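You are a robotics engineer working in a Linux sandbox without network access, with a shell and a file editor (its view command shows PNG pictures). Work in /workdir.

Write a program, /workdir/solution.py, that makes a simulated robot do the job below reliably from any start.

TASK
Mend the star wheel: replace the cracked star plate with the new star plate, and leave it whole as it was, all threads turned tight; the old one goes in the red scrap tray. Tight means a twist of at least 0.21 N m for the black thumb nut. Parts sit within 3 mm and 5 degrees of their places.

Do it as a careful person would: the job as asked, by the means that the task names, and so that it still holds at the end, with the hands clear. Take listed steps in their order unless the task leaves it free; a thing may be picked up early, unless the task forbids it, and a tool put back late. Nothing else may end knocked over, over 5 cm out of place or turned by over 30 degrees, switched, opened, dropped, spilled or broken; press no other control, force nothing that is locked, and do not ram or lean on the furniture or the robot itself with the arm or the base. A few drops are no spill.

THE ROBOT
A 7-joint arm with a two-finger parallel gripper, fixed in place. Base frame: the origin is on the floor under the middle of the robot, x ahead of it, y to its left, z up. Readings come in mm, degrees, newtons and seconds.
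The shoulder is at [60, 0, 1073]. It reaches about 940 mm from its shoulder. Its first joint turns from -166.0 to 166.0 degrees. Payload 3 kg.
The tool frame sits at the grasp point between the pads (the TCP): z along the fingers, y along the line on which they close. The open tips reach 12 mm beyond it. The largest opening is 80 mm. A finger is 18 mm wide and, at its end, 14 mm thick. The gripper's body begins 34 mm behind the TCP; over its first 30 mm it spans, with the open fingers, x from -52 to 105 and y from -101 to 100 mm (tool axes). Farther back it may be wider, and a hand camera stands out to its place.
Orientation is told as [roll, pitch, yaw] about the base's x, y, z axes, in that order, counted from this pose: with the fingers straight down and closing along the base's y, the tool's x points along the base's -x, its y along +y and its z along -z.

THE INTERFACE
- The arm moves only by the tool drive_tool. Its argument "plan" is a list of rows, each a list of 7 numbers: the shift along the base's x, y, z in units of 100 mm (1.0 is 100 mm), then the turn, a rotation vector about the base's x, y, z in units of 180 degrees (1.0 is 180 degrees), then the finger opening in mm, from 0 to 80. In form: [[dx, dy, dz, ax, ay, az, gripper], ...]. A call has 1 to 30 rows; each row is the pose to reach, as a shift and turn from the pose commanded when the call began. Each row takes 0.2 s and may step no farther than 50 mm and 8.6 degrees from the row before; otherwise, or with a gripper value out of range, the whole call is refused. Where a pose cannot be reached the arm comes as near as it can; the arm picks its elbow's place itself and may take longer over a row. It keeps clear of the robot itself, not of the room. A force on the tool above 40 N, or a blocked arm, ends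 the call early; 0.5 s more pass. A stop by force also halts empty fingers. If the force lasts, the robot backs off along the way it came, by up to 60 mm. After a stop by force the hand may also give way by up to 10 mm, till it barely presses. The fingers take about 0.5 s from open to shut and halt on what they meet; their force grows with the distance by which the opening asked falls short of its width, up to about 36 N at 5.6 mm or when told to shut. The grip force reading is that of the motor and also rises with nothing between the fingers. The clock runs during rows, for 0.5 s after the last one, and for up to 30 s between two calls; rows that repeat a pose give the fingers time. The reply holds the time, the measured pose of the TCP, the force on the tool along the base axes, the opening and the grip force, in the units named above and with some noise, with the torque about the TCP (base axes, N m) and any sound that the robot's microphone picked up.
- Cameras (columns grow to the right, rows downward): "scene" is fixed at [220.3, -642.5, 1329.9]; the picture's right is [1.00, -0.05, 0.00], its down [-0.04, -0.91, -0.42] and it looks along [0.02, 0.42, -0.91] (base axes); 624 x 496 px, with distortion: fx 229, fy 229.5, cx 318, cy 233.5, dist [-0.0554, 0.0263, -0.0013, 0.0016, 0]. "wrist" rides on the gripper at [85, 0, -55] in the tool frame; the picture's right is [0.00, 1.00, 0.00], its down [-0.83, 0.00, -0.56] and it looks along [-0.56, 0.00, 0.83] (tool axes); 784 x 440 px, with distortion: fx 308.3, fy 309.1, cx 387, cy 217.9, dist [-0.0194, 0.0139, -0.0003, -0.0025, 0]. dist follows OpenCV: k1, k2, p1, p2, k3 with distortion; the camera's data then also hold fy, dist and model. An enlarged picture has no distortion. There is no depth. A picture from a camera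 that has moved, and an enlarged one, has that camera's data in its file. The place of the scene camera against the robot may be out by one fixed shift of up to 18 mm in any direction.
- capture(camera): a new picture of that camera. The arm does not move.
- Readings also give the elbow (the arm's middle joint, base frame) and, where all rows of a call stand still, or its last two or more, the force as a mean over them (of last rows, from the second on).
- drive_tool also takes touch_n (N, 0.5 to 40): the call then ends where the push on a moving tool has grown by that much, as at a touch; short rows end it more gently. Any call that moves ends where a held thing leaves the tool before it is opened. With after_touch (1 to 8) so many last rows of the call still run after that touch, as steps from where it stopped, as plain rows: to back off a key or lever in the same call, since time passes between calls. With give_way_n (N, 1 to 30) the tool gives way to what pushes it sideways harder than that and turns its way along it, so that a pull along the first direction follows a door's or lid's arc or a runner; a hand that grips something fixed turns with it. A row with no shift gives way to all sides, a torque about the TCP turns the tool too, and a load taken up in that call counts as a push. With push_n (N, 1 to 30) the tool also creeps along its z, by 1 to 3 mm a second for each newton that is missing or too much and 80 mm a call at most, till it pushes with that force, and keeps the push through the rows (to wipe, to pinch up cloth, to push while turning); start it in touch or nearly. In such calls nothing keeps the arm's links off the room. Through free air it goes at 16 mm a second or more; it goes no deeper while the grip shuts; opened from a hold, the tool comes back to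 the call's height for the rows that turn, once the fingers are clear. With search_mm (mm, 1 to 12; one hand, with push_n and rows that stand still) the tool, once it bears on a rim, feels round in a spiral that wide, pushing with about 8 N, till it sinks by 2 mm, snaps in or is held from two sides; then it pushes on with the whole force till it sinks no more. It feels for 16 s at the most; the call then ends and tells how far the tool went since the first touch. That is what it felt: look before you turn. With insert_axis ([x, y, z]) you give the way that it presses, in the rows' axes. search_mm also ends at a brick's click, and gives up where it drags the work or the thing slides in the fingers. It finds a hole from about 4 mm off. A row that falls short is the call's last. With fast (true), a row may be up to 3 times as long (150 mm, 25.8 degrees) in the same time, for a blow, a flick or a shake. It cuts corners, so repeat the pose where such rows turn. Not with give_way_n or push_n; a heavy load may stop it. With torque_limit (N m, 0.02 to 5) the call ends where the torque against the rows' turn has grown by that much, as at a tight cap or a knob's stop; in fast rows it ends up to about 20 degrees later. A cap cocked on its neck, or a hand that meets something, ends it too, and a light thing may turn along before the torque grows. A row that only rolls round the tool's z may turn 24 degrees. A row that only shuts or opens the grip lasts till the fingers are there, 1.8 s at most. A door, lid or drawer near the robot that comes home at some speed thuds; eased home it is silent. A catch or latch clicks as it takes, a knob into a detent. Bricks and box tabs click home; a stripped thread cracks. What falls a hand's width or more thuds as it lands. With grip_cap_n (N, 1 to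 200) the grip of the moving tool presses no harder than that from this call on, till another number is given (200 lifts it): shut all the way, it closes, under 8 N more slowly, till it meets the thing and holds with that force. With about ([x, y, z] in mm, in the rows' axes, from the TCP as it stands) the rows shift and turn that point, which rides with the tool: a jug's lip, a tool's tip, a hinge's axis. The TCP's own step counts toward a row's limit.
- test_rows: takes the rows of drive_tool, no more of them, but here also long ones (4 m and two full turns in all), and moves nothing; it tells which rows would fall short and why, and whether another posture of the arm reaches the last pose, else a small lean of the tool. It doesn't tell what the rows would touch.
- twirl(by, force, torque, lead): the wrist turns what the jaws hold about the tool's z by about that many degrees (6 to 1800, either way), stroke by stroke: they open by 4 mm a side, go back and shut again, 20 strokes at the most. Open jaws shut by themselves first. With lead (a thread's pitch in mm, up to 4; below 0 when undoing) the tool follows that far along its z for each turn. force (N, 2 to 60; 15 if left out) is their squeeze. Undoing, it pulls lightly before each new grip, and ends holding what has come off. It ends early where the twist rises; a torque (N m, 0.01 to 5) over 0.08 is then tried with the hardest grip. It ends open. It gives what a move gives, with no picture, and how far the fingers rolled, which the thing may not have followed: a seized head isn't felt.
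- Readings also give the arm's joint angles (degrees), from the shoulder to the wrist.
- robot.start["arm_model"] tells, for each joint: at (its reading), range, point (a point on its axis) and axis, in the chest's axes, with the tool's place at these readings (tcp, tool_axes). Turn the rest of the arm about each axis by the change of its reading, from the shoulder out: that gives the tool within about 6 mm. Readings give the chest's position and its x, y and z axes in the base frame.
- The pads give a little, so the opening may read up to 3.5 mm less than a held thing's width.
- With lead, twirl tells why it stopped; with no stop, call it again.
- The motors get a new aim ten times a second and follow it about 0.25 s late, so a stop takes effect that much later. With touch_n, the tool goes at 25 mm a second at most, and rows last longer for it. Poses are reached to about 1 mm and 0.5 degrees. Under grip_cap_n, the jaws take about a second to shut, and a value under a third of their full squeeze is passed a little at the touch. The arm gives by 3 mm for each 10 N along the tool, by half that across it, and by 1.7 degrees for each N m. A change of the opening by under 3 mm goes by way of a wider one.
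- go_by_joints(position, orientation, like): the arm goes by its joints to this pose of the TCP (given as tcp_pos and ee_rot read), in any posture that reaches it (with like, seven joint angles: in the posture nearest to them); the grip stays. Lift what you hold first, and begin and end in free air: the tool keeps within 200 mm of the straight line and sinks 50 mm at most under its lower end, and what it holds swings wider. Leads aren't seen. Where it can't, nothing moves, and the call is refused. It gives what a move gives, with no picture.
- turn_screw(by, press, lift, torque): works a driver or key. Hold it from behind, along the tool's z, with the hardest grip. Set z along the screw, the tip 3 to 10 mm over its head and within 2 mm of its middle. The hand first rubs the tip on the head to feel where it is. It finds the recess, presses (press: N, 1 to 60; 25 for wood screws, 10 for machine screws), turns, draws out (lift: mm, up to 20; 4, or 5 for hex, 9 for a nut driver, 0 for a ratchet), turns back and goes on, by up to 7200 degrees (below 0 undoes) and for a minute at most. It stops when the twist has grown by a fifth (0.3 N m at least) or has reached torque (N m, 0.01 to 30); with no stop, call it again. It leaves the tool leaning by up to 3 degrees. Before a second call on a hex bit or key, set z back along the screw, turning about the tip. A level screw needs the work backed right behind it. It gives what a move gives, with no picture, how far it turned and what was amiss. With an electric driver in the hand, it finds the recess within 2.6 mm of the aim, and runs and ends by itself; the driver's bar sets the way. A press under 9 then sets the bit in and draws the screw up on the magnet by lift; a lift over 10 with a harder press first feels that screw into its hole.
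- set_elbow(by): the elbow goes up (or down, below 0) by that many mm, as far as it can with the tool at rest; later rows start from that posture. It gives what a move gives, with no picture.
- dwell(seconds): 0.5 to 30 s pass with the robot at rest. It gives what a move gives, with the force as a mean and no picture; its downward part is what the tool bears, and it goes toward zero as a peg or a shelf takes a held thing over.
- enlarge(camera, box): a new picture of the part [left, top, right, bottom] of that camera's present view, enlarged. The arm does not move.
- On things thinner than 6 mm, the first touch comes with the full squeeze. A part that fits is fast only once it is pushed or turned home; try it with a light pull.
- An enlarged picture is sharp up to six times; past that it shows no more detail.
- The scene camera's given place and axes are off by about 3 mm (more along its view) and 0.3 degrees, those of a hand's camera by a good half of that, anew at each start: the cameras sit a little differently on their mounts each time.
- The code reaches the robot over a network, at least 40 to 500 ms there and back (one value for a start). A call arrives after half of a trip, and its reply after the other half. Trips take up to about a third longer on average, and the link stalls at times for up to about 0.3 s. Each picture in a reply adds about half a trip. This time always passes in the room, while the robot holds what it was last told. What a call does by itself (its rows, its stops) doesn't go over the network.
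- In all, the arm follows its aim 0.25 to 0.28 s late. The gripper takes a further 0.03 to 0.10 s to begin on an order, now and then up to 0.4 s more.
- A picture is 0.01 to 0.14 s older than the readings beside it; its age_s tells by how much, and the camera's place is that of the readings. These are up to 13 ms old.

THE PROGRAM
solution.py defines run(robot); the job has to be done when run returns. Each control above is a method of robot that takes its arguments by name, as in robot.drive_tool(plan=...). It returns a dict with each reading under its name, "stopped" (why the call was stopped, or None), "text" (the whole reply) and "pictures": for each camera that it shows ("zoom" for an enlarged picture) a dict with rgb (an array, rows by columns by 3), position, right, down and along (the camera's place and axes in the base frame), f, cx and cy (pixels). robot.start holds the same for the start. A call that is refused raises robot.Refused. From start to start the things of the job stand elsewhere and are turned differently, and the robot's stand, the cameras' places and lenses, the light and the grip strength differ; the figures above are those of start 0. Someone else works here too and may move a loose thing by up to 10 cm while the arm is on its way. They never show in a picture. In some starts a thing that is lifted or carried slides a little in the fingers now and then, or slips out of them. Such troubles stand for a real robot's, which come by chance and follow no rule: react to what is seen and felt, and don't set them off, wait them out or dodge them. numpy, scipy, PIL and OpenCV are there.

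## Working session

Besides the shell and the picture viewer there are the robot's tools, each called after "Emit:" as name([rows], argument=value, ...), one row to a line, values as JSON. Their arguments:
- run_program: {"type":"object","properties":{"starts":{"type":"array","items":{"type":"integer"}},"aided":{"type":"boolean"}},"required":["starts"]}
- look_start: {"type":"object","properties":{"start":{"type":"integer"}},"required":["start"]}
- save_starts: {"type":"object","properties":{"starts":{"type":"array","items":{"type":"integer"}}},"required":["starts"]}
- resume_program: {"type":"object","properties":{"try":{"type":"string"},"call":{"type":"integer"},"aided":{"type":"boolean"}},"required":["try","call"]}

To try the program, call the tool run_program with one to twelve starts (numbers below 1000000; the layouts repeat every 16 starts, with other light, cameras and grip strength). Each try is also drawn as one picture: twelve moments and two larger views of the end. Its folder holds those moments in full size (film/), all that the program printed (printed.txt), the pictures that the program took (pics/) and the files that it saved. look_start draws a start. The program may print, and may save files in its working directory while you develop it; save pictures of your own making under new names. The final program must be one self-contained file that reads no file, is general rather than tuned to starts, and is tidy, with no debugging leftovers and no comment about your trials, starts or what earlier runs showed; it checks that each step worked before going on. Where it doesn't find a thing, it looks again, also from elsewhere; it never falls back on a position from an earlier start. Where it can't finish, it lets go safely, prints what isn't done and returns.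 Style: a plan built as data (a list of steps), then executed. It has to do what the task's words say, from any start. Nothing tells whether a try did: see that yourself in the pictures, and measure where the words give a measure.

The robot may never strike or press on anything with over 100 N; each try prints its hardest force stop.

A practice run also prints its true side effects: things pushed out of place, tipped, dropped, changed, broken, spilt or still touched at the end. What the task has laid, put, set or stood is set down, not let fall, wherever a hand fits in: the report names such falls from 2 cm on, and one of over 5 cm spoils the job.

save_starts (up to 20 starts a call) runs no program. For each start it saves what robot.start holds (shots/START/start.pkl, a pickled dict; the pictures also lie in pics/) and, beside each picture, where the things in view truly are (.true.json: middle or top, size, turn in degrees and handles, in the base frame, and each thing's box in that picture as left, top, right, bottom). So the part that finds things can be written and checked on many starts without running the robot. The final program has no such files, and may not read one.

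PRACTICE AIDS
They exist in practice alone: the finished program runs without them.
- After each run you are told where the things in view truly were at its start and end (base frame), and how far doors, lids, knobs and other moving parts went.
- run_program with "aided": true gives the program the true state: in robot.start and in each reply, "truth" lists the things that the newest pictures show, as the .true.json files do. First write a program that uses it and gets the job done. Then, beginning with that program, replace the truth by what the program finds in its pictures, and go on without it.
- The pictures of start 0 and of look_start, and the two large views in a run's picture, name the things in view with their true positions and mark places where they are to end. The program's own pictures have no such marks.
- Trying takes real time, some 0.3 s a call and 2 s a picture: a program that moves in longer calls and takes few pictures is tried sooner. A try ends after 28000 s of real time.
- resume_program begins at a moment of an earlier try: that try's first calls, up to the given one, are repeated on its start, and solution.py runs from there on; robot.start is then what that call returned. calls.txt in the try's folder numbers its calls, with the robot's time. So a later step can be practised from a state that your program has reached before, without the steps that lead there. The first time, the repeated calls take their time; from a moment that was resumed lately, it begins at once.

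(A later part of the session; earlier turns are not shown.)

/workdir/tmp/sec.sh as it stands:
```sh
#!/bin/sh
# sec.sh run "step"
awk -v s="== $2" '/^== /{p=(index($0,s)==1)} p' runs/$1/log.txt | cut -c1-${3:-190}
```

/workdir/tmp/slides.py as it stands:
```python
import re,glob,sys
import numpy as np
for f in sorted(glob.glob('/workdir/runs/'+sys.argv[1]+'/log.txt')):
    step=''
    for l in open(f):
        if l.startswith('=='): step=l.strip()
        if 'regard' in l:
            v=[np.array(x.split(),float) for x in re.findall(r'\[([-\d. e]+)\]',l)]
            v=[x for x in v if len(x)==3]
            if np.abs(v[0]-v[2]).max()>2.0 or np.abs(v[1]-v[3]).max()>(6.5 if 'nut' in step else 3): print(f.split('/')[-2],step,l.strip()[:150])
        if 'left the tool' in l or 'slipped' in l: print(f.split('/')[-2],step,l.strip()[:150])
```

```bash
cd /workdir; tmp/sec.sh 020_start7 "mount nut" 170 | grep "==\|twirl\|down:"; tmp/sec.sh 020_start15 "mount nut" 170 | grep "==\|twirl\|down:";  tmp/sec.sh 020_start7 "tighten nut 2" 170; python3 tmp/slides.py '020*' | cut -c1-170
```

```text
== mount nut 1
  [600 1449s] down: dz 1.4 part at [37.4 -0.1 24.4] r[ 0.2 -0.1 -0. ]
  [601 1512s] twirl at [36.9  0.4 20.1] r[   0.2   -0.2 -130.6] F [0.4, -0.4, -1.0] T [0.04, 0.01, 0.01] w 42.5 1030.0  
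  [602 1574s] twirl at [36.9 -0.1 17.3] r[  -0.3   -0.  -120.9] F [0.6, -0.5, 0.2] T [0.01, 0.03, 0.03] w 41.7 890.0  
  [603 1635s] twirl at [37.1  0.7 17.4] r[ 0.1 -0.1 98.5] F [1.0, -0.4, -0.5] T [0.01, -0.01, -0.01] w 41.6 498.0 the twist at the wrist rose to the torque asked for 
== mount nut 2
  [632 1681s] down: dz 0.2 part at [-19.3  32.   23.2] r[-0.2  0.1  0.2]
  [633 1744s] twirl at [-18.2  32.3  21.5] r[  -0.6    0.8 -130.1] F [-0.2, -1.1, -0.5] T [-0.01, 0.0, -0.01] w 42.3 1030.0  
  [634 1806s] twirl at [-18.4  32.1  19.1] r[   0.4    1.4 -130.6] F [0.3, 0.6, -0.2] T [0.02, 0.03, 0.04] w 42.3 900.0  
  [635 1857s] twirl at [-18.6  31.9  18.6] r[  0.7   0.4 -10.3] F [0.1, -0.4, -0.6] T [0.01, -0.02, 0.01] w 42.5 415.0 the twist at the wrist rose to the torque asked for
== mount nut 3
  [669 1907s] down: dz 0.2 part at [-19.  -32.   23.2] r[ 0.1 -0.  -0.2]
  [670 1970s] twirl at [-18.  -31.7  17.7] r[   0.1    0.3 -131. ] F [-0.3, 0.2, 0.0] T [0.0, 0.02, 0.01] w 42.4 1030.0  
  [671 2032s] twirl at [-18.4 -32.2  14.9] r[   0.9    0.2 -131.2] F [0.6, -0.1, -1.0] T [0.01, -0.01, 0.0] w 42.4 900.0  
  [672 2119s] twirl at [-17.7 -32.2  15.2] r[ -0.5   0.  174. ] F [1.6, 0.5, 0.3] T [-0.01, 0.05, 0.01] w 42.6 628.0 the twist at the wrist rose to the torque asked for 
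== mount nut 1
  [530 1328s] down: dz 0.0 part at [36.6  0.2 23. ] r[ 0.1 -0.2  0.2]
  [531 1392s] twirl at [37.2  0.3 18. ] r[   0.3    0.2 -130.8] F [-0.5, -0.7, -0.3] T [0.0, 0.0, 0.05] w 42.7 1030.0  
  [532 1455s] twirl at [37.7 -0.1 15.6] r[   0.8    0.6 -130.6] F [-0.8, 0.0, 0.1] T [-0.02, -0.02, 0.02] w 42.7 900.0  
  [533 1535s] twirl at [36.7  0.2 16.6] r[ 0.4 -0.3 -1.1] F [0.0, -1.0, 0.6] T [0.04, -0.01, -0.01] w 42.7 580.0 the twist at the wrist rose to the torque asked for 
== mount nut 2
  [562 1578s] down: dz 0.1 part at [-19.2  32.3  23.1] r[ 0.1 -0.  -0. ]
  [563 1643s] twirl at [-18.5  32.4  17.6] r[   0.4    0.6 -130.7] F [0.5, -0.4, -0.7] T [0.03, 0.01, -0.02] w 42.5 1030.0  
  [564 1707s] twirl at [-18.6  31.8  14.9] r[   1.     0.7 -131.5] F [0.2, -0.1, -0.4] T [-0.05, 0.02, 0.01] w 43.3 900.0  
  [565 1732s] twirl at [-18.5  32.   14.7] r[ 0.2 -0.5 35.9] F [0.8, 0.0, 0.0] T [0.02, -0.03, 0.01] w 42.0 72.0 the twist at the wrist rose to the torque asked for 
== mount nut 3
  [598 1781s] down: dz -0.0 part at [-19.1 -31.8  23. ] r[ 0.1  0.1 -0. ]
  [599 1846s] twirl at [-18.6 -31.9  17.7] r[   0.5    0.5 -140.1] F [-0.6, 0.4, 0.5] T [-0.02, -0.02, 0.01] w 42.4 1040.0  
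  [600 1909s] twirl at [-18.  -32.   14.5] r[   0.5    1.  -140.8] F [-0.1, 0.2, -0.3] T [-0.02, -0.03, -0.01] w 43.3 900.0  
  [601 1934s] twirl at [-19.  -31.9  14.6] r[ -0.   -0.2 -24.4] F [0.3, 0.5, -0.1] T [-0.03, 0.03, 0.02] w 42.1 56.0 the twist at the wrist rose to the torque asked for 
== tighten nut 2
  [697 2157s] confirm nut 2 OK 0.76 [-19.1  31.9  16. ] r[0. 0. 0.] off [ 0.  -0.1  0. ] | true nut[37, 1, 16] nut[-19, 32, 16] nut[-18, -32, 16]
  [701 2161s] confirm nut 2 OK 0.83 [-19.2  32.2  16. ] r[0. 0. 0.] off [-0.3  0.6  0. ] | true nut[37, 1, 16] nut[-19, 32, 16] nut[-18, -32, 16]
  [705 2170s] twist -47.0 -0.09
  [706 2171s] twist -48.1 0.16
  [707 2172s] twist -49.5 0.22
  [708 2173s] twist -50.7 0.26
  [709 2174s] twist -52.0 0.31
  [710 2176s] twist -53.8 0.32
  [711 2177s] twist -54.9 0.46
PRINT nut 2 is tight: 0.46 N m
  [714 2183s] done; cpu 0.2 new[0, 0, -50] spacer[36, 0, -10] white[-1, 1, 0] nut[37, 1, 16] nut[-19, 32, 16] nut[-18, -32, 16] cracked[-1, -269, -82] tray[-4, -269, -68]
020_start3 == lay_aside nut 1 [55 219s] regard [-3.5 -0.   3.8] r[0. 0. 0.] share 0.60/0.71 was [0.  0.  1.5] r[0. 0. 0.] w 27.0
020_start3 == mount new plate [358 905s] drive_tool at [-48.1 255.2  63.6] r[ 0.  -0.2 12. ] F [0.6, 0.3, 0.2] T [0.04, -0.05, 0.01] w 0.0  stopped in row 7: the held thi
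020_start3 == mount new plate PRINT mount new plate: it slipped out of the fingers
020_start4 == lay_aside nut 2 [92 419s] regard [ 1.1 -0.3 -0.7] r[0. 0. 0.] share 0.63/0.64 was [0.  0.  1.5] r[0. 0. 0.] w 27.2
020_start4 == lay_aside white plate [197 706s] regard [ 68.5  -0.3 -10.8] r[ 0.1  2.2 -0.1] share 0.20/0.94 was [68.6 -0.4 -2.3] r[ 0.1  0.3 -0.1] w 43.6
020_start4 == mount new plate [420 993s] regard [67.5 -0.2 -7. ] r[-0.1  3.9 -0.1] share 0.47/0.92 was [66.9 -0.2 -2.3] r[-0.3  0.5  0. ] w 34.1
020_start4 == mount new plate [425 1000s] regard [ 67.6  -0.2 -13.3] r[0.1 8.3 0. ] share 0.38/0.96 was [67.5 -0.2 -7. ] r[-0.1  3.9 -0.1] w 34.1
```

```bash
cd /workdir && ls && cat build.sh && wc -l src/*.py && cat src/c_job.py
```

```text
build.sh
pics
runs
shots
solution.py
src
start0
tmp
#!/bin/sh
cd /workdir
if [ "$1" = final ]; then cat src/a_vision.py src/b_arm.py src/c_job.py > solution.py
else cat src/a_vision.py src/b_arm.py src/c_job.py src/z_dev.py $1 > solution.py; fi
python3 -c "import ast;ast.parse(open('solution.py').read())"
  306 src/a_vision.py
  121 src/b_arm.py
  658 src/c_job.py
   87 src/z_dev.py
 1172 total


# ---------------------------------------------------------------- the parts

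PITCH = 1.25          # of the studs' thread
STUD_TIPS = 9.0       # heights over the white plate's top face, when it is in its place
BENCH = -96.0
TRAVEL = 70.0
OVERVIEW = 190.0
TIGHT = 0.32          # N m; the task asks for 0.21 at least
TRIES = 6

# Points on what is fixed of the wheel: the tips of the studs and the rims of the flange and of the foot.
FIXTURE = np.vstack([centre + radius * heading(np.arange(0, 360, 10)) for centre, radius in
                     [*[(stud + STUD_TIPS * UP, 4) for stud in STUDS], (-60 * UP, 50), (-84 * UP, 85)]])


def is_dark(face, ground):
    return face.sum() < 0.6 * ground.sum()


def is_green(face, ground):
    return face[1] > max(face[0], face[2], 1.15 * (face[0] + face[2]) / 2)


def is_pale(face, ground):
    return not is_dark(face, ground) and not is_green(face, ground) and face.max() < 1.7 * face.min()


@dataclass(frozen=True, eq=False)
class Kind:
    shape: Shape
    height: float     # from its foot to its top face
    coloured: object  # tells from the colours of its face and of the ground round it whether it can be this
    share: float      # of its edges that a close picture has to show
    room: float       # radius of bare bench that it needs
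    grips: tuple      # poses of the hand in the part's frame
    opening: float    # of the fingers, to reach over it
    width: float      # that the fingers read when they hold it

    @property
    def is_plate(self):
        return self.shape.period is not None


def round_grips(depth):
    return tuple(level(-depth * UP, yaw) for yaw in range(0, 360, 30))


def tooth_grips(radius):
    """Across the neck of a tooth between two studs, with the finger tips just short of the lower face."""
    return tuple(level(radius * heading(a) + 2.5 * UP, a + 180) for a in (60, 180, 300))


NUT = Kind(NUT_HEAD, 16, is_dark, 0.47, 30, round_grips(1.5), 44, 27)
SPACER = Kind(TUBE, 40, is_pale, 0.55, 30, round_grips(7), 36, 17.6)
WHITE = Kind(WHITE_PLATE, 10, is_pale, 0.62, 100, tooth_grips(67.5), 57, 44)
GREEN = Kind(GREEN_PLATE, 10, is_green, 0.62, 100, tooth_grips(67), 46, 34)


@dataclass(eq=False)
class Part:
    kind: Kind
    seat: Pose            # its place in the wheel, in the wheel's frame
    pose: Pose = None     # where it was last seen or put
    berth: object = None  # the spot that is kept for its foot while it is off the wheel


def bill_of_parts():
    parts = {"white plate": Part(WHITE, Pose()), "cracked plate": Part(GREEN, Pose(-50 * UP)),
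             "new plate": Part(GREEN, Pose(-50 * UP))}
    for number, stud in enumerate(STUDS, 1):
        parts[f"nut {number}"] = Part(NUT, Pose(stud + 16 * UP))
        parts[f"spacer {number}"] = Part(SPACER, Pose(stud - 10 * UP))
    return parts


def looks_like(view, kind, pose):
    """Whether that pose is fairly in view and has the part's colour."""
    shape = kind.shape
    ring = (shape.radius * 1.2 + 10) * heading(np.arange(0, 360, 10)) - kind.height * UP
    return (view.shows(view.project(pose.apply(shape.points))).mean() > 0.4
            and kind.coloured(view.colour(pose.apply(shape.face)), view.colour(pose.apply(ring))))


def recognise(view, kind, guess):
    """The share of the part's edges that lie on edges near guess (0 if the colour is wrong), and its pose."""
    guesses = [guess, guess * level((0, 0, 0), 60)] if kind.is_plate else [guess]
    slack = [5, 5, 8, 5, 5, 3] if kind.is_plate else [4, 4, 0, 0, 0, 0]
    fits = [fit([view], kind.shape, start, slack, (6, 4, 3, 2, 2)) for start in guesses]
    pose, share, _ = max(fits, key=lambda found: found[1])
    return share * looks_like(view, kind, pose), pose


def wheel_in(view, centre, reach, heights, step):
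    """Poses that the view offers for the whole wheel: a white plate with three dark nuts on it."""
    for z in heights:
        for _, guess in match(view, WHITE_PLATE, Pose(at_height(centre, z)), reach, step, 2):
            pose, share, _ = fit([view], WHITE_PLATE, guess, [15, 15, 30, 0, 0, 5], (4, 3, 2, 2, 2))
            turns = [pose, pose * level((0, 0, 0), 60)]
            face = view.colour(pose.apply(WHITE_PLATE.face))
            nuts = [np.max([view.colour(p.apply(NUT_HEAD.face + stud + 16 * UP)) for stud in STUDS], 0) for p in turns]
            darker = int(np.argmin(np.sum(nuts, 1)))
            if share > 0.55 and is_pale(face, face) and is_dark(nuts[darker], face):
                yield turns[darker]


def tray_in(view, centre, step=3.0):
    """The pose of the tray's rim (None without a large red patch), and the share of the tray that is in view.

    A spot counts as tray if the picture is red there both at the rim's height and at the floor's.
    """
    grid = centre + square_grid(400, step)
    pixels = view.project(np.stack([grid, grid - (TRAY_HEIGHT - TRAY_FLOOR) * UP]))
    colour, shown = view.sample(pixels), view.shows(pixels).all(0)
    red = shown & (colour[..., 0] > 1.4 * colour[..., 1:].max(-1)).all(0)
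    votes, cells = (2 * red - shown).astype(np.float32), square_grid(1.45 * TRAY_HALF, step)

    def covered(points, pose):
        return np.abs(pose.inv().apply(points)[..., :2]).max(-1) < TRAY_HALF

    yaws = np.arange(0, 90, 2.0)
    scores = np.array([cv2.filter2D(votes, -1, covered(cells, level((0, 0, 0), yaw)).astype(np.float32),
                                    borderType=cv2.BORDER_CONSTANT) for yaw in yaws])
    turn, row, column = np.unravel_index(scores.argmax(), scores.shape)
    pose = level(grid[row, column], yaws[turn])
    inside = covered(grid, pose)
    return (pose if red[inside].mean() > 0.25 else None), shown[inside].mean()


def bare_bench(view, centre, step=4.0):
    """A grid round centre at the bench's height, and how far each cell is from anything but bare bench."""
    grid = centre + square_grid(380, step)
    pixels = view.project(grid)
    shown = view.shows(pixels)
    image = cv2.GaussianBlur(np.log(view.sample(pixels) + 12), (0, 0), 0.8)
    slope = np.hypot(cv2.Sobel(image, cv2.CV_32F, 1, 0), cv2.Sobel(image, cv2.CV_32F, 0, 1)).max(2) / 8
    hue = image - image.mean(2, keepdims=True)
    near = shown & (np.abs(apart(grid, centre) - 140) < 20)
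    plain = shown & (slope < 0.035) & (np.abs(hue - np.median(hue[near], 0)).max(2) < 0.06)
    count, patches = cv2.connectedComponents(plain.astype(np.uint8), connectivity=4)
    bench = patches == 1 + np.bincount(patches[near], minlength=count + 1)[1:].argmax()
    return grid, step * cv2.distanceTransform(np.pad(bench, 1).astype(np.uint8), cv2.DIST_L2, 5)[1:-1, 1:-1]


# ---------------------------------------------------------------- the job

class Job:
    def __init__(self, robot):
        self.robot = robot
        self.arm = Arm(robot)
        self.parts = bill_of_parts()
        self.wheel = None     # the white plate's seat, with x along the stud that points away from the robot
        self.tray = None      # the middle of its rim
        self.held = None      # the part in the fingers
        self.in_hand = None   # its pose in the hand's frame
        self.missed = []      # poses of the hand that have given no hold since the last one

    def height(self, over_wheel):
        return self.wheel.p[2] + over_wheel

    def travel(self, hand):
        self.arm.travel(hand, self.height(TRAVEL))

    def within_reach(self, p):
        out = at_height(p - self.arm.shoulder, 0)
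        return p + out * (np.clip(np.linalg.norm(out), 340, 765) / np.linalg.norm(out) - 1)

    # ------------------------------------------------------------ finding things

    def look(self, at, over_wheel=TRAVEL):
        """A picture with that point well in view."""
        z = self.height(over_wheel)
        back = 0.47 * (z + self.arm.mount.p[2] - at[2]) + self.arm.mount.p[0]
        self.travel(level(self.within_reach(at_height(at, z) - back * heading(self.wheel.yaw)), self.wheel.yaw))
        return self.view()

    def view(self):
        if self.held is None:
            return self.arm.view()
        rim = self.held.kind.shape.radius * heading(np.arange(0, 360, 20))
        return self.arm.view(hidden=[self.in_hand.apply(np.vstack([rim, rim - self.held.kind.height * UP]))])

    def sightings_of_wheel(self):
        """Rough poses of the wheel, from both cameras, first as the arm stands and then with it swung aside."""
        arm = self.arm
        heights = sorted(range(580, 1100, 30), key=lambda z: abs(z - 820))
        for turn in (0, -35, 35, -70, 70):
            arm.travel(Pose(arm.shoulder, about_z(turn)) * Pose(-arm.shoulder) * arm.home, arm.home.p[2])
            for view in (View(self.robot.capture(camera="scene")["pictures"]["scene"]), arm.view()):
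                yield from wheel_in(view, arm.shoulder + [250, 0, 0], 850, heights, 5.0)

    def places(self, last):
        """Spots that cover the bench, beginning where a thing was last."""
        spots = [self.wheel.apply([u, v, BENCH]) for u in (20, -150) for v in range(-420, 421, 210)]
        centre = at_height((last or self.wheel).p, self.height(BENCH))
        return [centre] + sorted(spots, key=lambda spot: apart(spot, centre))

    @staticmethod
    def planes(kind, place, leaning):
        """The planes that a part's top face may lie in, over that place on the bench."""
        if not kind.is_plate:
            return [Pose(place + kind.height * UP)]
        return [Pose(place + z * UP, Rot.from_rotvec(tilt * heading(way), degrees=True))
                for tilt in ((0, 15, 30, 45) if leaning else (0,))
                for way in np.linspace(0, 360, tilt // 3 + 1, endpoint=False)
                for z in range(kind.height - 2 * tilt, 125 + 2 * tilt, 20)]

    def taken(self, part, pose):
        """Whether another part is known to be there."""
        return any(other is not part and other.pose and abs(other.pose.p[2] - pose.p[2]) < 30
                   and apart(other.pose.p, pose.p) < (part.kind.shape.radius if other.kind is part.kind else 9)
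                   for other in self.parts.values())

    @staticmethod
    def confirm(view, part, guess):
        """The part's pose, if the view shows it close to guess."""
        share, pose = recognise(view, part.kind, guess)
        return pose if share > part.kind.share else None

    def candidates(self, view, part, planes, reach):
        """Poses in or near those planes where the view seems to show the part, the best first."""
        kind, found = part.kind, []
        step, count = (5.0, 2) if kind.is_plate else (2.0, 12)
        matches = [item for plane in planes for item in match(view, kind.shape, plane, reach, step, count)]
        guesses = (guess for _, guess in sorted(matches, key=lambda item: -item[0]) if looks_like(view, kind, guess))
        for share, pose in sorted((recognise(view, kind, g) for g in islice(guesses, 30)), key=lambda item: -item[0]):
            if share > kind.share - 0.08 and not self.taken(part, pose) and all(apart(pose.p, f.p) > 10 for f in found):
                found.append(pose)
        return found[:3]

    def spot(self, part, guess):
        """Look closely at guess. Tells whether the part is about there, and notes its pose."""
        view = self.look(guess.p)
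        pose = self.confirm(view, part, guess)
        if pose is None:
            pose = next((self.confirm(view, part, near) for near in self.candidates(view, part, [guess], 40)), None)
        part.pose = pose or part.pose
        return pose is not None

    def find(self, part):
        """Look where the part should be, then round there, then over the whole bench; a plate may be leaning."""
        if part.pose and self.spot(part, part.pose):
            return
        places = self.places(part.pose)
        looks = [(place, 330, False) for place in places] + [(place, 170, True) for place in places]
        if part.pose:
            looks.insert(0, (places[0], 200, True))
        for place, reach, leaning in looks:
            view = self.look(place, OVERVIEW)
            for guess in self.candidates(view, part, self.planes(part.kind, place, leaning), reach):
                if self.spot(part, guess):
                    return
        raise Trouble("it is nowhere to be seen")

    def check(self, part, place, tolerance):
        """See that the part has stayed in that place."""
        if (not self.spot(part, part.pose) or part.pose.tilt > 3
                or np.linalg.norm(part.pose.p - place.p) > tolerance):
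            raise Trouble("it is not where it was put")

    def choose_berth(self, part, seen):
        """Keep a bare spot of the bench for the part, close to the wheel and on the robot's side of it."""
        grid, free = seen
        for other in self.parts.values():
            if other is not part and other.berth is not None:
                free = np.minimum(free, apart(grid, other.berth) - other.kind.room)
        out = apart(grid, self.arm.shoulder)
        from_wheel = apart(grid, self.wheel.p)
        cost = from_wheel + 20 * np.maximum(0, part.kind.room + 8 - free)
        usable = (out > 330) & (out < 730) & (from_wheel > 150) & (self.wheel.inv().apply(grid)[..., 0] < -60)
        cost[~usable | (free < part.kind.room - 10)] = np.inf
        if not np.isfinite(cost.min()):
            raise Trouble("the bench has no room for it")
        part.berth = grid[np.unravel_index(cost.argmin(), cost.shape)]

    def plan_berth(self, part):
        """Look over the bench for a spot for the part; the white plate has first choice."""
        view = self.look(self.wheel.apply([-110, 0, BENCH]), OVERVIEW)
        seen = bare_bench(view, at_height(self.wheel.p, self.height(BENCH)))
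        white = self.parts["white plate"]
        if white.berth is None and part is not white:
            self.choose_berth(white, seen)
        self.choose_berth(part, seen)

    # ------------------------------------------------------------ handling things

    def is_on_studs(self, part):
        off = self.wheel.inv().apply(part.pose.p) - part.seat.p
        return apart(off, 0) < 8 and off[2] > -5

    def clearance(self, hand, part):
        """How far the open hand in that pose stays from the things round the part."""
        things = [other.pose.apply(points) for other in self.parts.values() if other is not part and other.pose
                  for points in (other.kind.shape.points, other.kind.shape.face)]
        x, y, z = hand.inv().apply(np.vstack([*things, self.tray.apply(TRAY_RIM), self.wheel.apply(FIXTURE)])).T
        fingers = np.max([abs(x) - 9, abs(abs(y) - part.kind.opening / 2 - 7) - 7, 4 * (-12 - z)], 0)
< truncated lines 317-320 >
...    return min(fingers.min(), body.min(), camera.min(), corners[:, 2].min() - self.height(BENCH))

    def awkwardness(self, hand, part):
        """Low for a pose of the hand that is clear of things, in easy reach, and faces away from the robot."""
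        out = apart(hand.p, self.arm.shoulder)
        missed = sum(apart(hand.p, m.p) < 5 and abs(wrap(hand.yaw - m.yaw)) < 15 for m in self.missed)
        return (abs(wrap(hand.yaw - self.wheel.yaw)) + 30 * max(0, 8 - self.clearance(hand, part))
                + 10 * max(0, out - 770, 320 - out) + 150 * missed)

    def best_grip(self, part):
        """A plate's teeth in line with the studs are a last resort: held by one, it can't go down the studs."""
        options = [(part.pose * grip, 0) for grip in part.kind.grips]
        if part.kind.is_plate:
            options += [(part.pose * level((0, 0, 0), 60) * grip, 200) for grip in part.kind.grips]
        return min(options, key=lambda option: self.awkwardness(option[0], part) + option[1])[0]

    def hand_for(self, place, turn):
        """The hand's pose that brings the held part to that place, turned by any multiple of turn."""
        hands = [place * level((0, 0, 0), yaw) * self.in_hand.inv() for yaw in range(0, 360, turn)]
        return min(hands, key=lambda hand: self.awkwardness(hand, self.held))

    def reach_over(self, part):
        """Bring the open fingers round the part."""
        arm, kind = self.arm, part.kind
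        self.find(part)
        if not kind.is_plate:
            axis = self.wheel.apply(part.seat.p) if self.is_on_studs(part) else part.pose.p
            part.pose = level(at_height(axis, part.pose.p[2]), self.wheel.yaw)
        hand = self.best_grip(part)
        self.missed.append(hand)
        arm.opening = float(kind.opening)
        self.travel(hand.backed(40))
        seen = self.confirm(self.view(), part, part.pose)
        if seen is None or apart(seen.p, part.pose.p) > 6:
            raise Trouble("it is no longer there")
        arm.settle(hand.backed(18))
        arm.feel(hand, 2.5)
        if not arm.is_at(hand, 3.5, 4):
            raise Trouble("the fingers did not get round it")

    def take_hold(self, part):
        arm = self.arm
        if abs(arm.width - part.kind.width) > 3.5:
            raise Trouble(f"the fingers shut to {arm.width:.1f} mm")
        arm.least_width = part.kind.width - 6
        self.held, self.in_hand, self.missed = part, arm.pose.inv() * part.pose, []
        if not part.kind.is_plate:
            self.in_hand = Pose(self.in_hand.p * [1, 0, 1])

    def unscrew(self, nut):
        for _ in range(5):
            self.arm.twirl(-1800, force=30, torque=1.0)
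            if self.arm.opening == 0:
                nut.pose = self.arm.pose.raised(1.5)
                return
        raise Trouble("it does not come off")

    def pick(self, part):
        """Take the part and lift it clear; near the studs it is felt up till it is over their tips."""
        arm, kind = self.arm, part.kind
        self.reach_over(part)
        if kind is NUT and self.is_on_studs(part):
            self.unscrew(part)
        else:
            arm.grip(0, give_way_n=3.0)
        self.take_hold(part)
        near_studs = apart(part.pose.p, self.wheel.p) < kind.shape.radius + 45
        lift = self.height(STUD_TIPS) + kind.height - part.pose.p[2] if near_studs else 0
        if not arm.feel(arm.pose.raised(max(lift, 0) + 12), 4, touch=10):
            raise Trouble("it catches on something")
        arm.rise(self.height(TRAVEL))
        self.regard()

    def regard(self):
        """See how the held part sits in the fingers; it may have slid."""
        view, kind = self.arm.view(hand=Pose()), self.held.kind
        slack = [3, 2, 3, 2, 8, 3] if kind.is_plate else [2, 0.5, 2, 0, 0, 0]

        def fitted(slide, lean):
            start = Pose(slide * UP, about_y(lean)) * self.in_hand
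            pose, share, _ = fit([view], kind.shape, start, slack, (5, 3, 2, 2))
            return share - (0 if kind.is_plate else 0.015 * abs(lean)), pose

        share, pose = fitted(0, 0)
        if share < 0.7:
            leans = range(-12, 41, 4) if kind.is_plate else range(-24, 25, 8)
            share, pose = max((fitted(slide, lean) for slide in range(-10, 7, 2) for lean in leans),
                              key=lambda found: found[0])
        if share < kind.share - 0.1:
            raise Trouble("it sits oddly in the fingers")
        self.in_hand = pose

    def carry(self, place, turn):
        """Bring the held part high over the place."""
        hand = self.hand_for(place, turn)
        self.travel(hand.raised(self.height(TRAVEL) - hand.p[2]))
        self.regard()

    def touch_down(self, hand):
        """Lower the held part till it rests, which should be with the hand in that pose."""
        arm = self.arm
        for _ in range(3):
            if arm.pose.p[2] > hand.p[2] + 6 and not arm.feel(hand.raised(5), 3, touch=6):
                continue
            if arm.feel(hand.raised(-5), 0.8, touch=3):
                raise Trouble("nothing bears it where it should rest")
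            if arm.pose.p[2] < hand.p[2] + 2:
                return
        if arm.pose.p[2] > hand.p[2] + 3:
            raise Trouble(f"it rests {arm.pose.p[2] - hand.p[2]:.1f} mm too high")

    def let_go(self, opening):
        arm = self.arm
        if self.held:
            self.held.pose, self.held = arm.pose * self.in_hand, None
        arm.grip(opening)
        arm.feel(arm.pose.backed(25), 5, touch=10)
        arm.rise(self.height(TRAVEL))

    def set_down(self, place):
        """Lower the held part from high over the place, and leave it there."""
        part = self.held
        self.travel(self.hand_for(place, 30).raised(40))
        self.regard()
        hand = self.hand_for(place, 30)
        self.arm.settle(hand.raised(15))
        self.touch_down(hand)
        self.let_go(part.kind.opening)
        part.pose = level(at_height(part.pose.p, place.p[2]), part.pose.yaw)
        self.check(part, place, 12)

    def park(self, part):
        """Set the held part down at its berth. A berth that it can't be lowered onto is given up."""
        if part.berth is None:
            self.plan_berth(part)
        place = level(part.berth + part.kind.height * UP, self.wheel.yaw)
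        self.carry(place, 30)
        try:
            self.set_down(place)
        except Trouble:
            if self.held and self.arm.holding:
                part.berth = None
            raise

    def put_in_tray(self, part):
        for _ in range(3):
            place = level(self.tray.p + (TRAY_FLOOR + part.kind.height - TRAY_HEIGHT) * UP, self.wheel.yaw)
            self.carry(place, 30)
            seen, _ = tray_in(self.view(), self.tray.p)
            if seen is None:
                break
            if apart(seen.p, self.tray.p) < 8:
                return self.set_down(place)
            self.tray = seen
        raise Trouble("the tray is no longer there")

    def put_on_studs(self, part):
        """Thread the held part onto the studs, feeling round if it meets their tips, and lower it to its seat."""
        arm, kind = self.arm, part.kind
        seat, turn = self.wheel * part.seat, kind.shape.period or 30
        slide = self.height(STUD_TIPS) + kind.height - seat.p[2]
        if self.clearance(self.hand_for(seat, turn), part) < -2:
            raise Trouble("this grip leaves the hand no room at the wheel")
        self.carry(seat, turn)
        for offset in [np.zeros(3), *1.3 * heading(np.arange(0, 360, 60)), *2.6 * heading(np.arange(0, 360, 30))]:
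            aim = Pose(seat.p + offset, seat.R)
            arm.settle(self.hand_for(aim, turn).raised(slide + 8))
            self.regard()
            hand = self.hand_for(aim, turn)
            arm.settle(hand.raised(slide + 3))
            if arm.feel(hand.raised(slide - 6), 1.0, touch=4):
                break
        else:
            raise Trouble("it does not go onto the studs")
        self.touch_down(Pose(at_height(arm.pose.p, hand.p[2]), arm.pose.R))
        self.let_go(kind.opening)
        part.pose = seat
        self.check(part, seat, 3)
        part.pose = seat

    def start_thread(self, nut):
        """Stand the held nut on its stud."""
        seat = self.wheel * nut.seat
        slide = self.height(STUD_TIPS) + NUT.height - seat.p[2]
        self.carry(seat, 30)
        self.arm.settle(self.hand_for(seat, 30).raised(slide + 8))
        self.regard()
        if self.in_hand.tilt > 3:
            raise Trouble("it sits askew in the fingers")
        hand = self.hand_for(seat, 30)
        self.arm.settle(hand.raised(slide + 3))
        self.touch_down(hand.raised(slide - 2))

    def run_down(self, nut):
        """Twirl the nut between the fingers down its stud till the twist rises."""
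        arm = self.arm
        self.held, nut.pose = None, self.wheel * nut.seat
        for _ in range(4):
            arm.twirl(1800, force=20, torque=TIGHT)
            if arm.stopped:
                break
        is_tight = "twist" in arm.stopped
        self.let_go(NUT.opening)
        if not is_tight:
            raise Trouble("it does not run down")
        self.check(nut, self.wheel * nut.seat, 2.2)

    def recover(self):
        """Get the hand clear, with its part if it still holds it."""
        arm = self.arm
        if self.held and arm.holding:
            arm.feel(arm.pose.raised(max(0.0, self.height(TRAVEL) - arm.pose.p[2])), 4, touch=15)
        else:
            self.let_go(max(arm.width + 8, 44))

    def give_up(self):
        """Set down what the hand holds, right below, and get clear."""
        arm = self.arm
        with suppress(Trouble, self.robot.Refused):
            if self.held and arm.holding:
                arm.feel(Pose(at_height(arm.pose.p, self.height(BENCH)), arm.pose.R), 3, touch=4)
        with suppress(Trouble, self.robot.Refused):
            if self.wheel:
                self.let_go(max(arm.width + 12, 44))

    # ------------------------------------------------------------ the steps

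    def survey(self):
        """Find the wheel, and measure it and the hand camera's mount from several sides."""
        arm = self.arm
        for rough in self.sightings_of_wheel():
            outward = bearing(rough.p - arm.shoulder)
            self.wheel = level(rough.p, outward)
            view = self.look(rough.p, OVERVIEW)
            close = next(wheel_in(view, rough.p, 100, rough.p[2] + np.array([0, 20, -20, 40, -40]), 3.0), None)
            if close:
                break
        else:
            raise Trouble("the wheel is nowhere to be seen")
        self.wheel = level(close.p, outward + wrap(close.yaw - outward, 120))
        views = [view]
        for place, yaw, pitch in CALIBRATION:
            self.travel(self.wheel * Pose(place, about_z(yaw) * about_y(pitch)))
            views.append(arm.view())
        mount = arm.mount
        for reaches in ((12, 8, 5, 3), (3, 2, 2)):
            self.wheel, share, mount = fit(views, WHITE_PLATE, self.wheel, [5, 5, 5, 0, 0, 3], reaches, mount)
        if share < 0.55:
            raise Trouble("the views of the wheel do not agree")
        arm.mount = mount
        for name, part in self.parts.items():
            if name != "new plate":
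                part.pose = self.wheel * part.seat

    def locate_tray(self):
        for place in self.places(self.tray):
            for _ in range(3):
                pose, in_view = tray_in(self.look(place, OVERVIEW), place + TRAY_HEIGHT * UP)
                if pose is None:
                    break
                if in_view > 0.9 and apart(pose.p, place) < 100:
                    self.tray = pose
                    return
                place = pose.p - TRAY_HEIGHT * UP
        raise Trouble("the tray is nowhere to be seen")

    def locate(self, name):
        """Find a loose part; the spot where it lies is kept for it."""
        part = self.parts[name]
        self.find(part)
        part.berth = part.pose.p - part.kind.height * UP

    def lay_aside(self, name):
        part = self.parts[name]
        if not self.held:
            if self.is_on_studs(part):
                self.plan_berth(part)
            self.pick(part)
        self.park(part)

    def scrap(self, name):
        part = self.parts[name]
        self.locate_tray()
        if not self.held:
            self.pick(part)
        self.put_in_tray(part)

    def mount(self, name):
        """Put the part in its place in the wheel. After a failed try it is first set down for a fresh grip."""
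        part = self.parts[name]
        if self.held:
            self.park(part)
        self.pick(part)
        if part.kind is NUT:
            self.start_thread(part)
            self.run_down(part)
        else:
            self.put_on_studs(part)

    def tighten(self, name):
        """Turn the nut on in small steps till the wrist reads the twist."""
        arm, nut = self.arm, self.parts[name]
        self.reach_over(nut)
        arm.grip(0)
        for _ in range(25):
            arm.line(arm.pose * level((0, 0, 0), -1.5), 1)
            if arm.torque[2] > TIGHT:
                print(f"{name} is tight: {arm.torque[2]:.2f} N m")
                return self.let_go(NUT.opening)
        self.run_down(nut)
        raise Trouble("it was still loose")

    def stand_clear(self):
        self.look(self.wheel.apply([-60, 0, 0]), OVERVIEW)

    def do(self, step, *names):
        """Carry out a step of the plan, with further tries after a trouble. Tells whether it is done."""
        for attempt in range(TRIES):
            try:
                if attempt and self.wheel:
                    self.recover()
                step(self, *names)
                return True
            except (Trouble, self.robot.Refused) as trouble:
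                print(f"{words(step, *names)}: {trouble}")
        return False


def words(step, *names):
    return " ".join([step.__name__.replace("_", " "), *names])


# Poses of the hand in the wheel's frame (place, yaw, pitch) from which the camera is calibrated.
CALIBRATION = [((0, 0, 110), 180, 0), ((0, 0, 110), 90, 0), ((-40, 0, 135), 0, -25), ((-20, 70, 110), 0, 0),
               ((0, 0, 75), 0, 0)]

NUTS = ["nut 1", "nut 2", "nut 3"]
SPACERS = ["spacer 1", "spacer 2", "spacer 3"]
PLAN = [
    (Job.survey,),
    (Job.locate_tray,),
    (Job.locate, "new plate"),
    *[(Job.lay_aside, name) for name in NUTS + ["white plate"] + SPACERS],
    (Job.scrap, "cracked plate"),
    *[(Job.mount, name) for name in ["new plate"] + SPACERS + ["white plate"] + NUTS],
    *[(Job.tighten, name) for name in NUTS],
    (Job.stand_clear,),
]


def run(robot):
    job = Job(robot)
    for number, step in enumerate(PLAN):
        if not job.do(*step):
            job.give_up()
            print("Not done:", "; ".join(words(*left) for left in PLAN[number:]))
            return
    print("The wheel is mended.")
```

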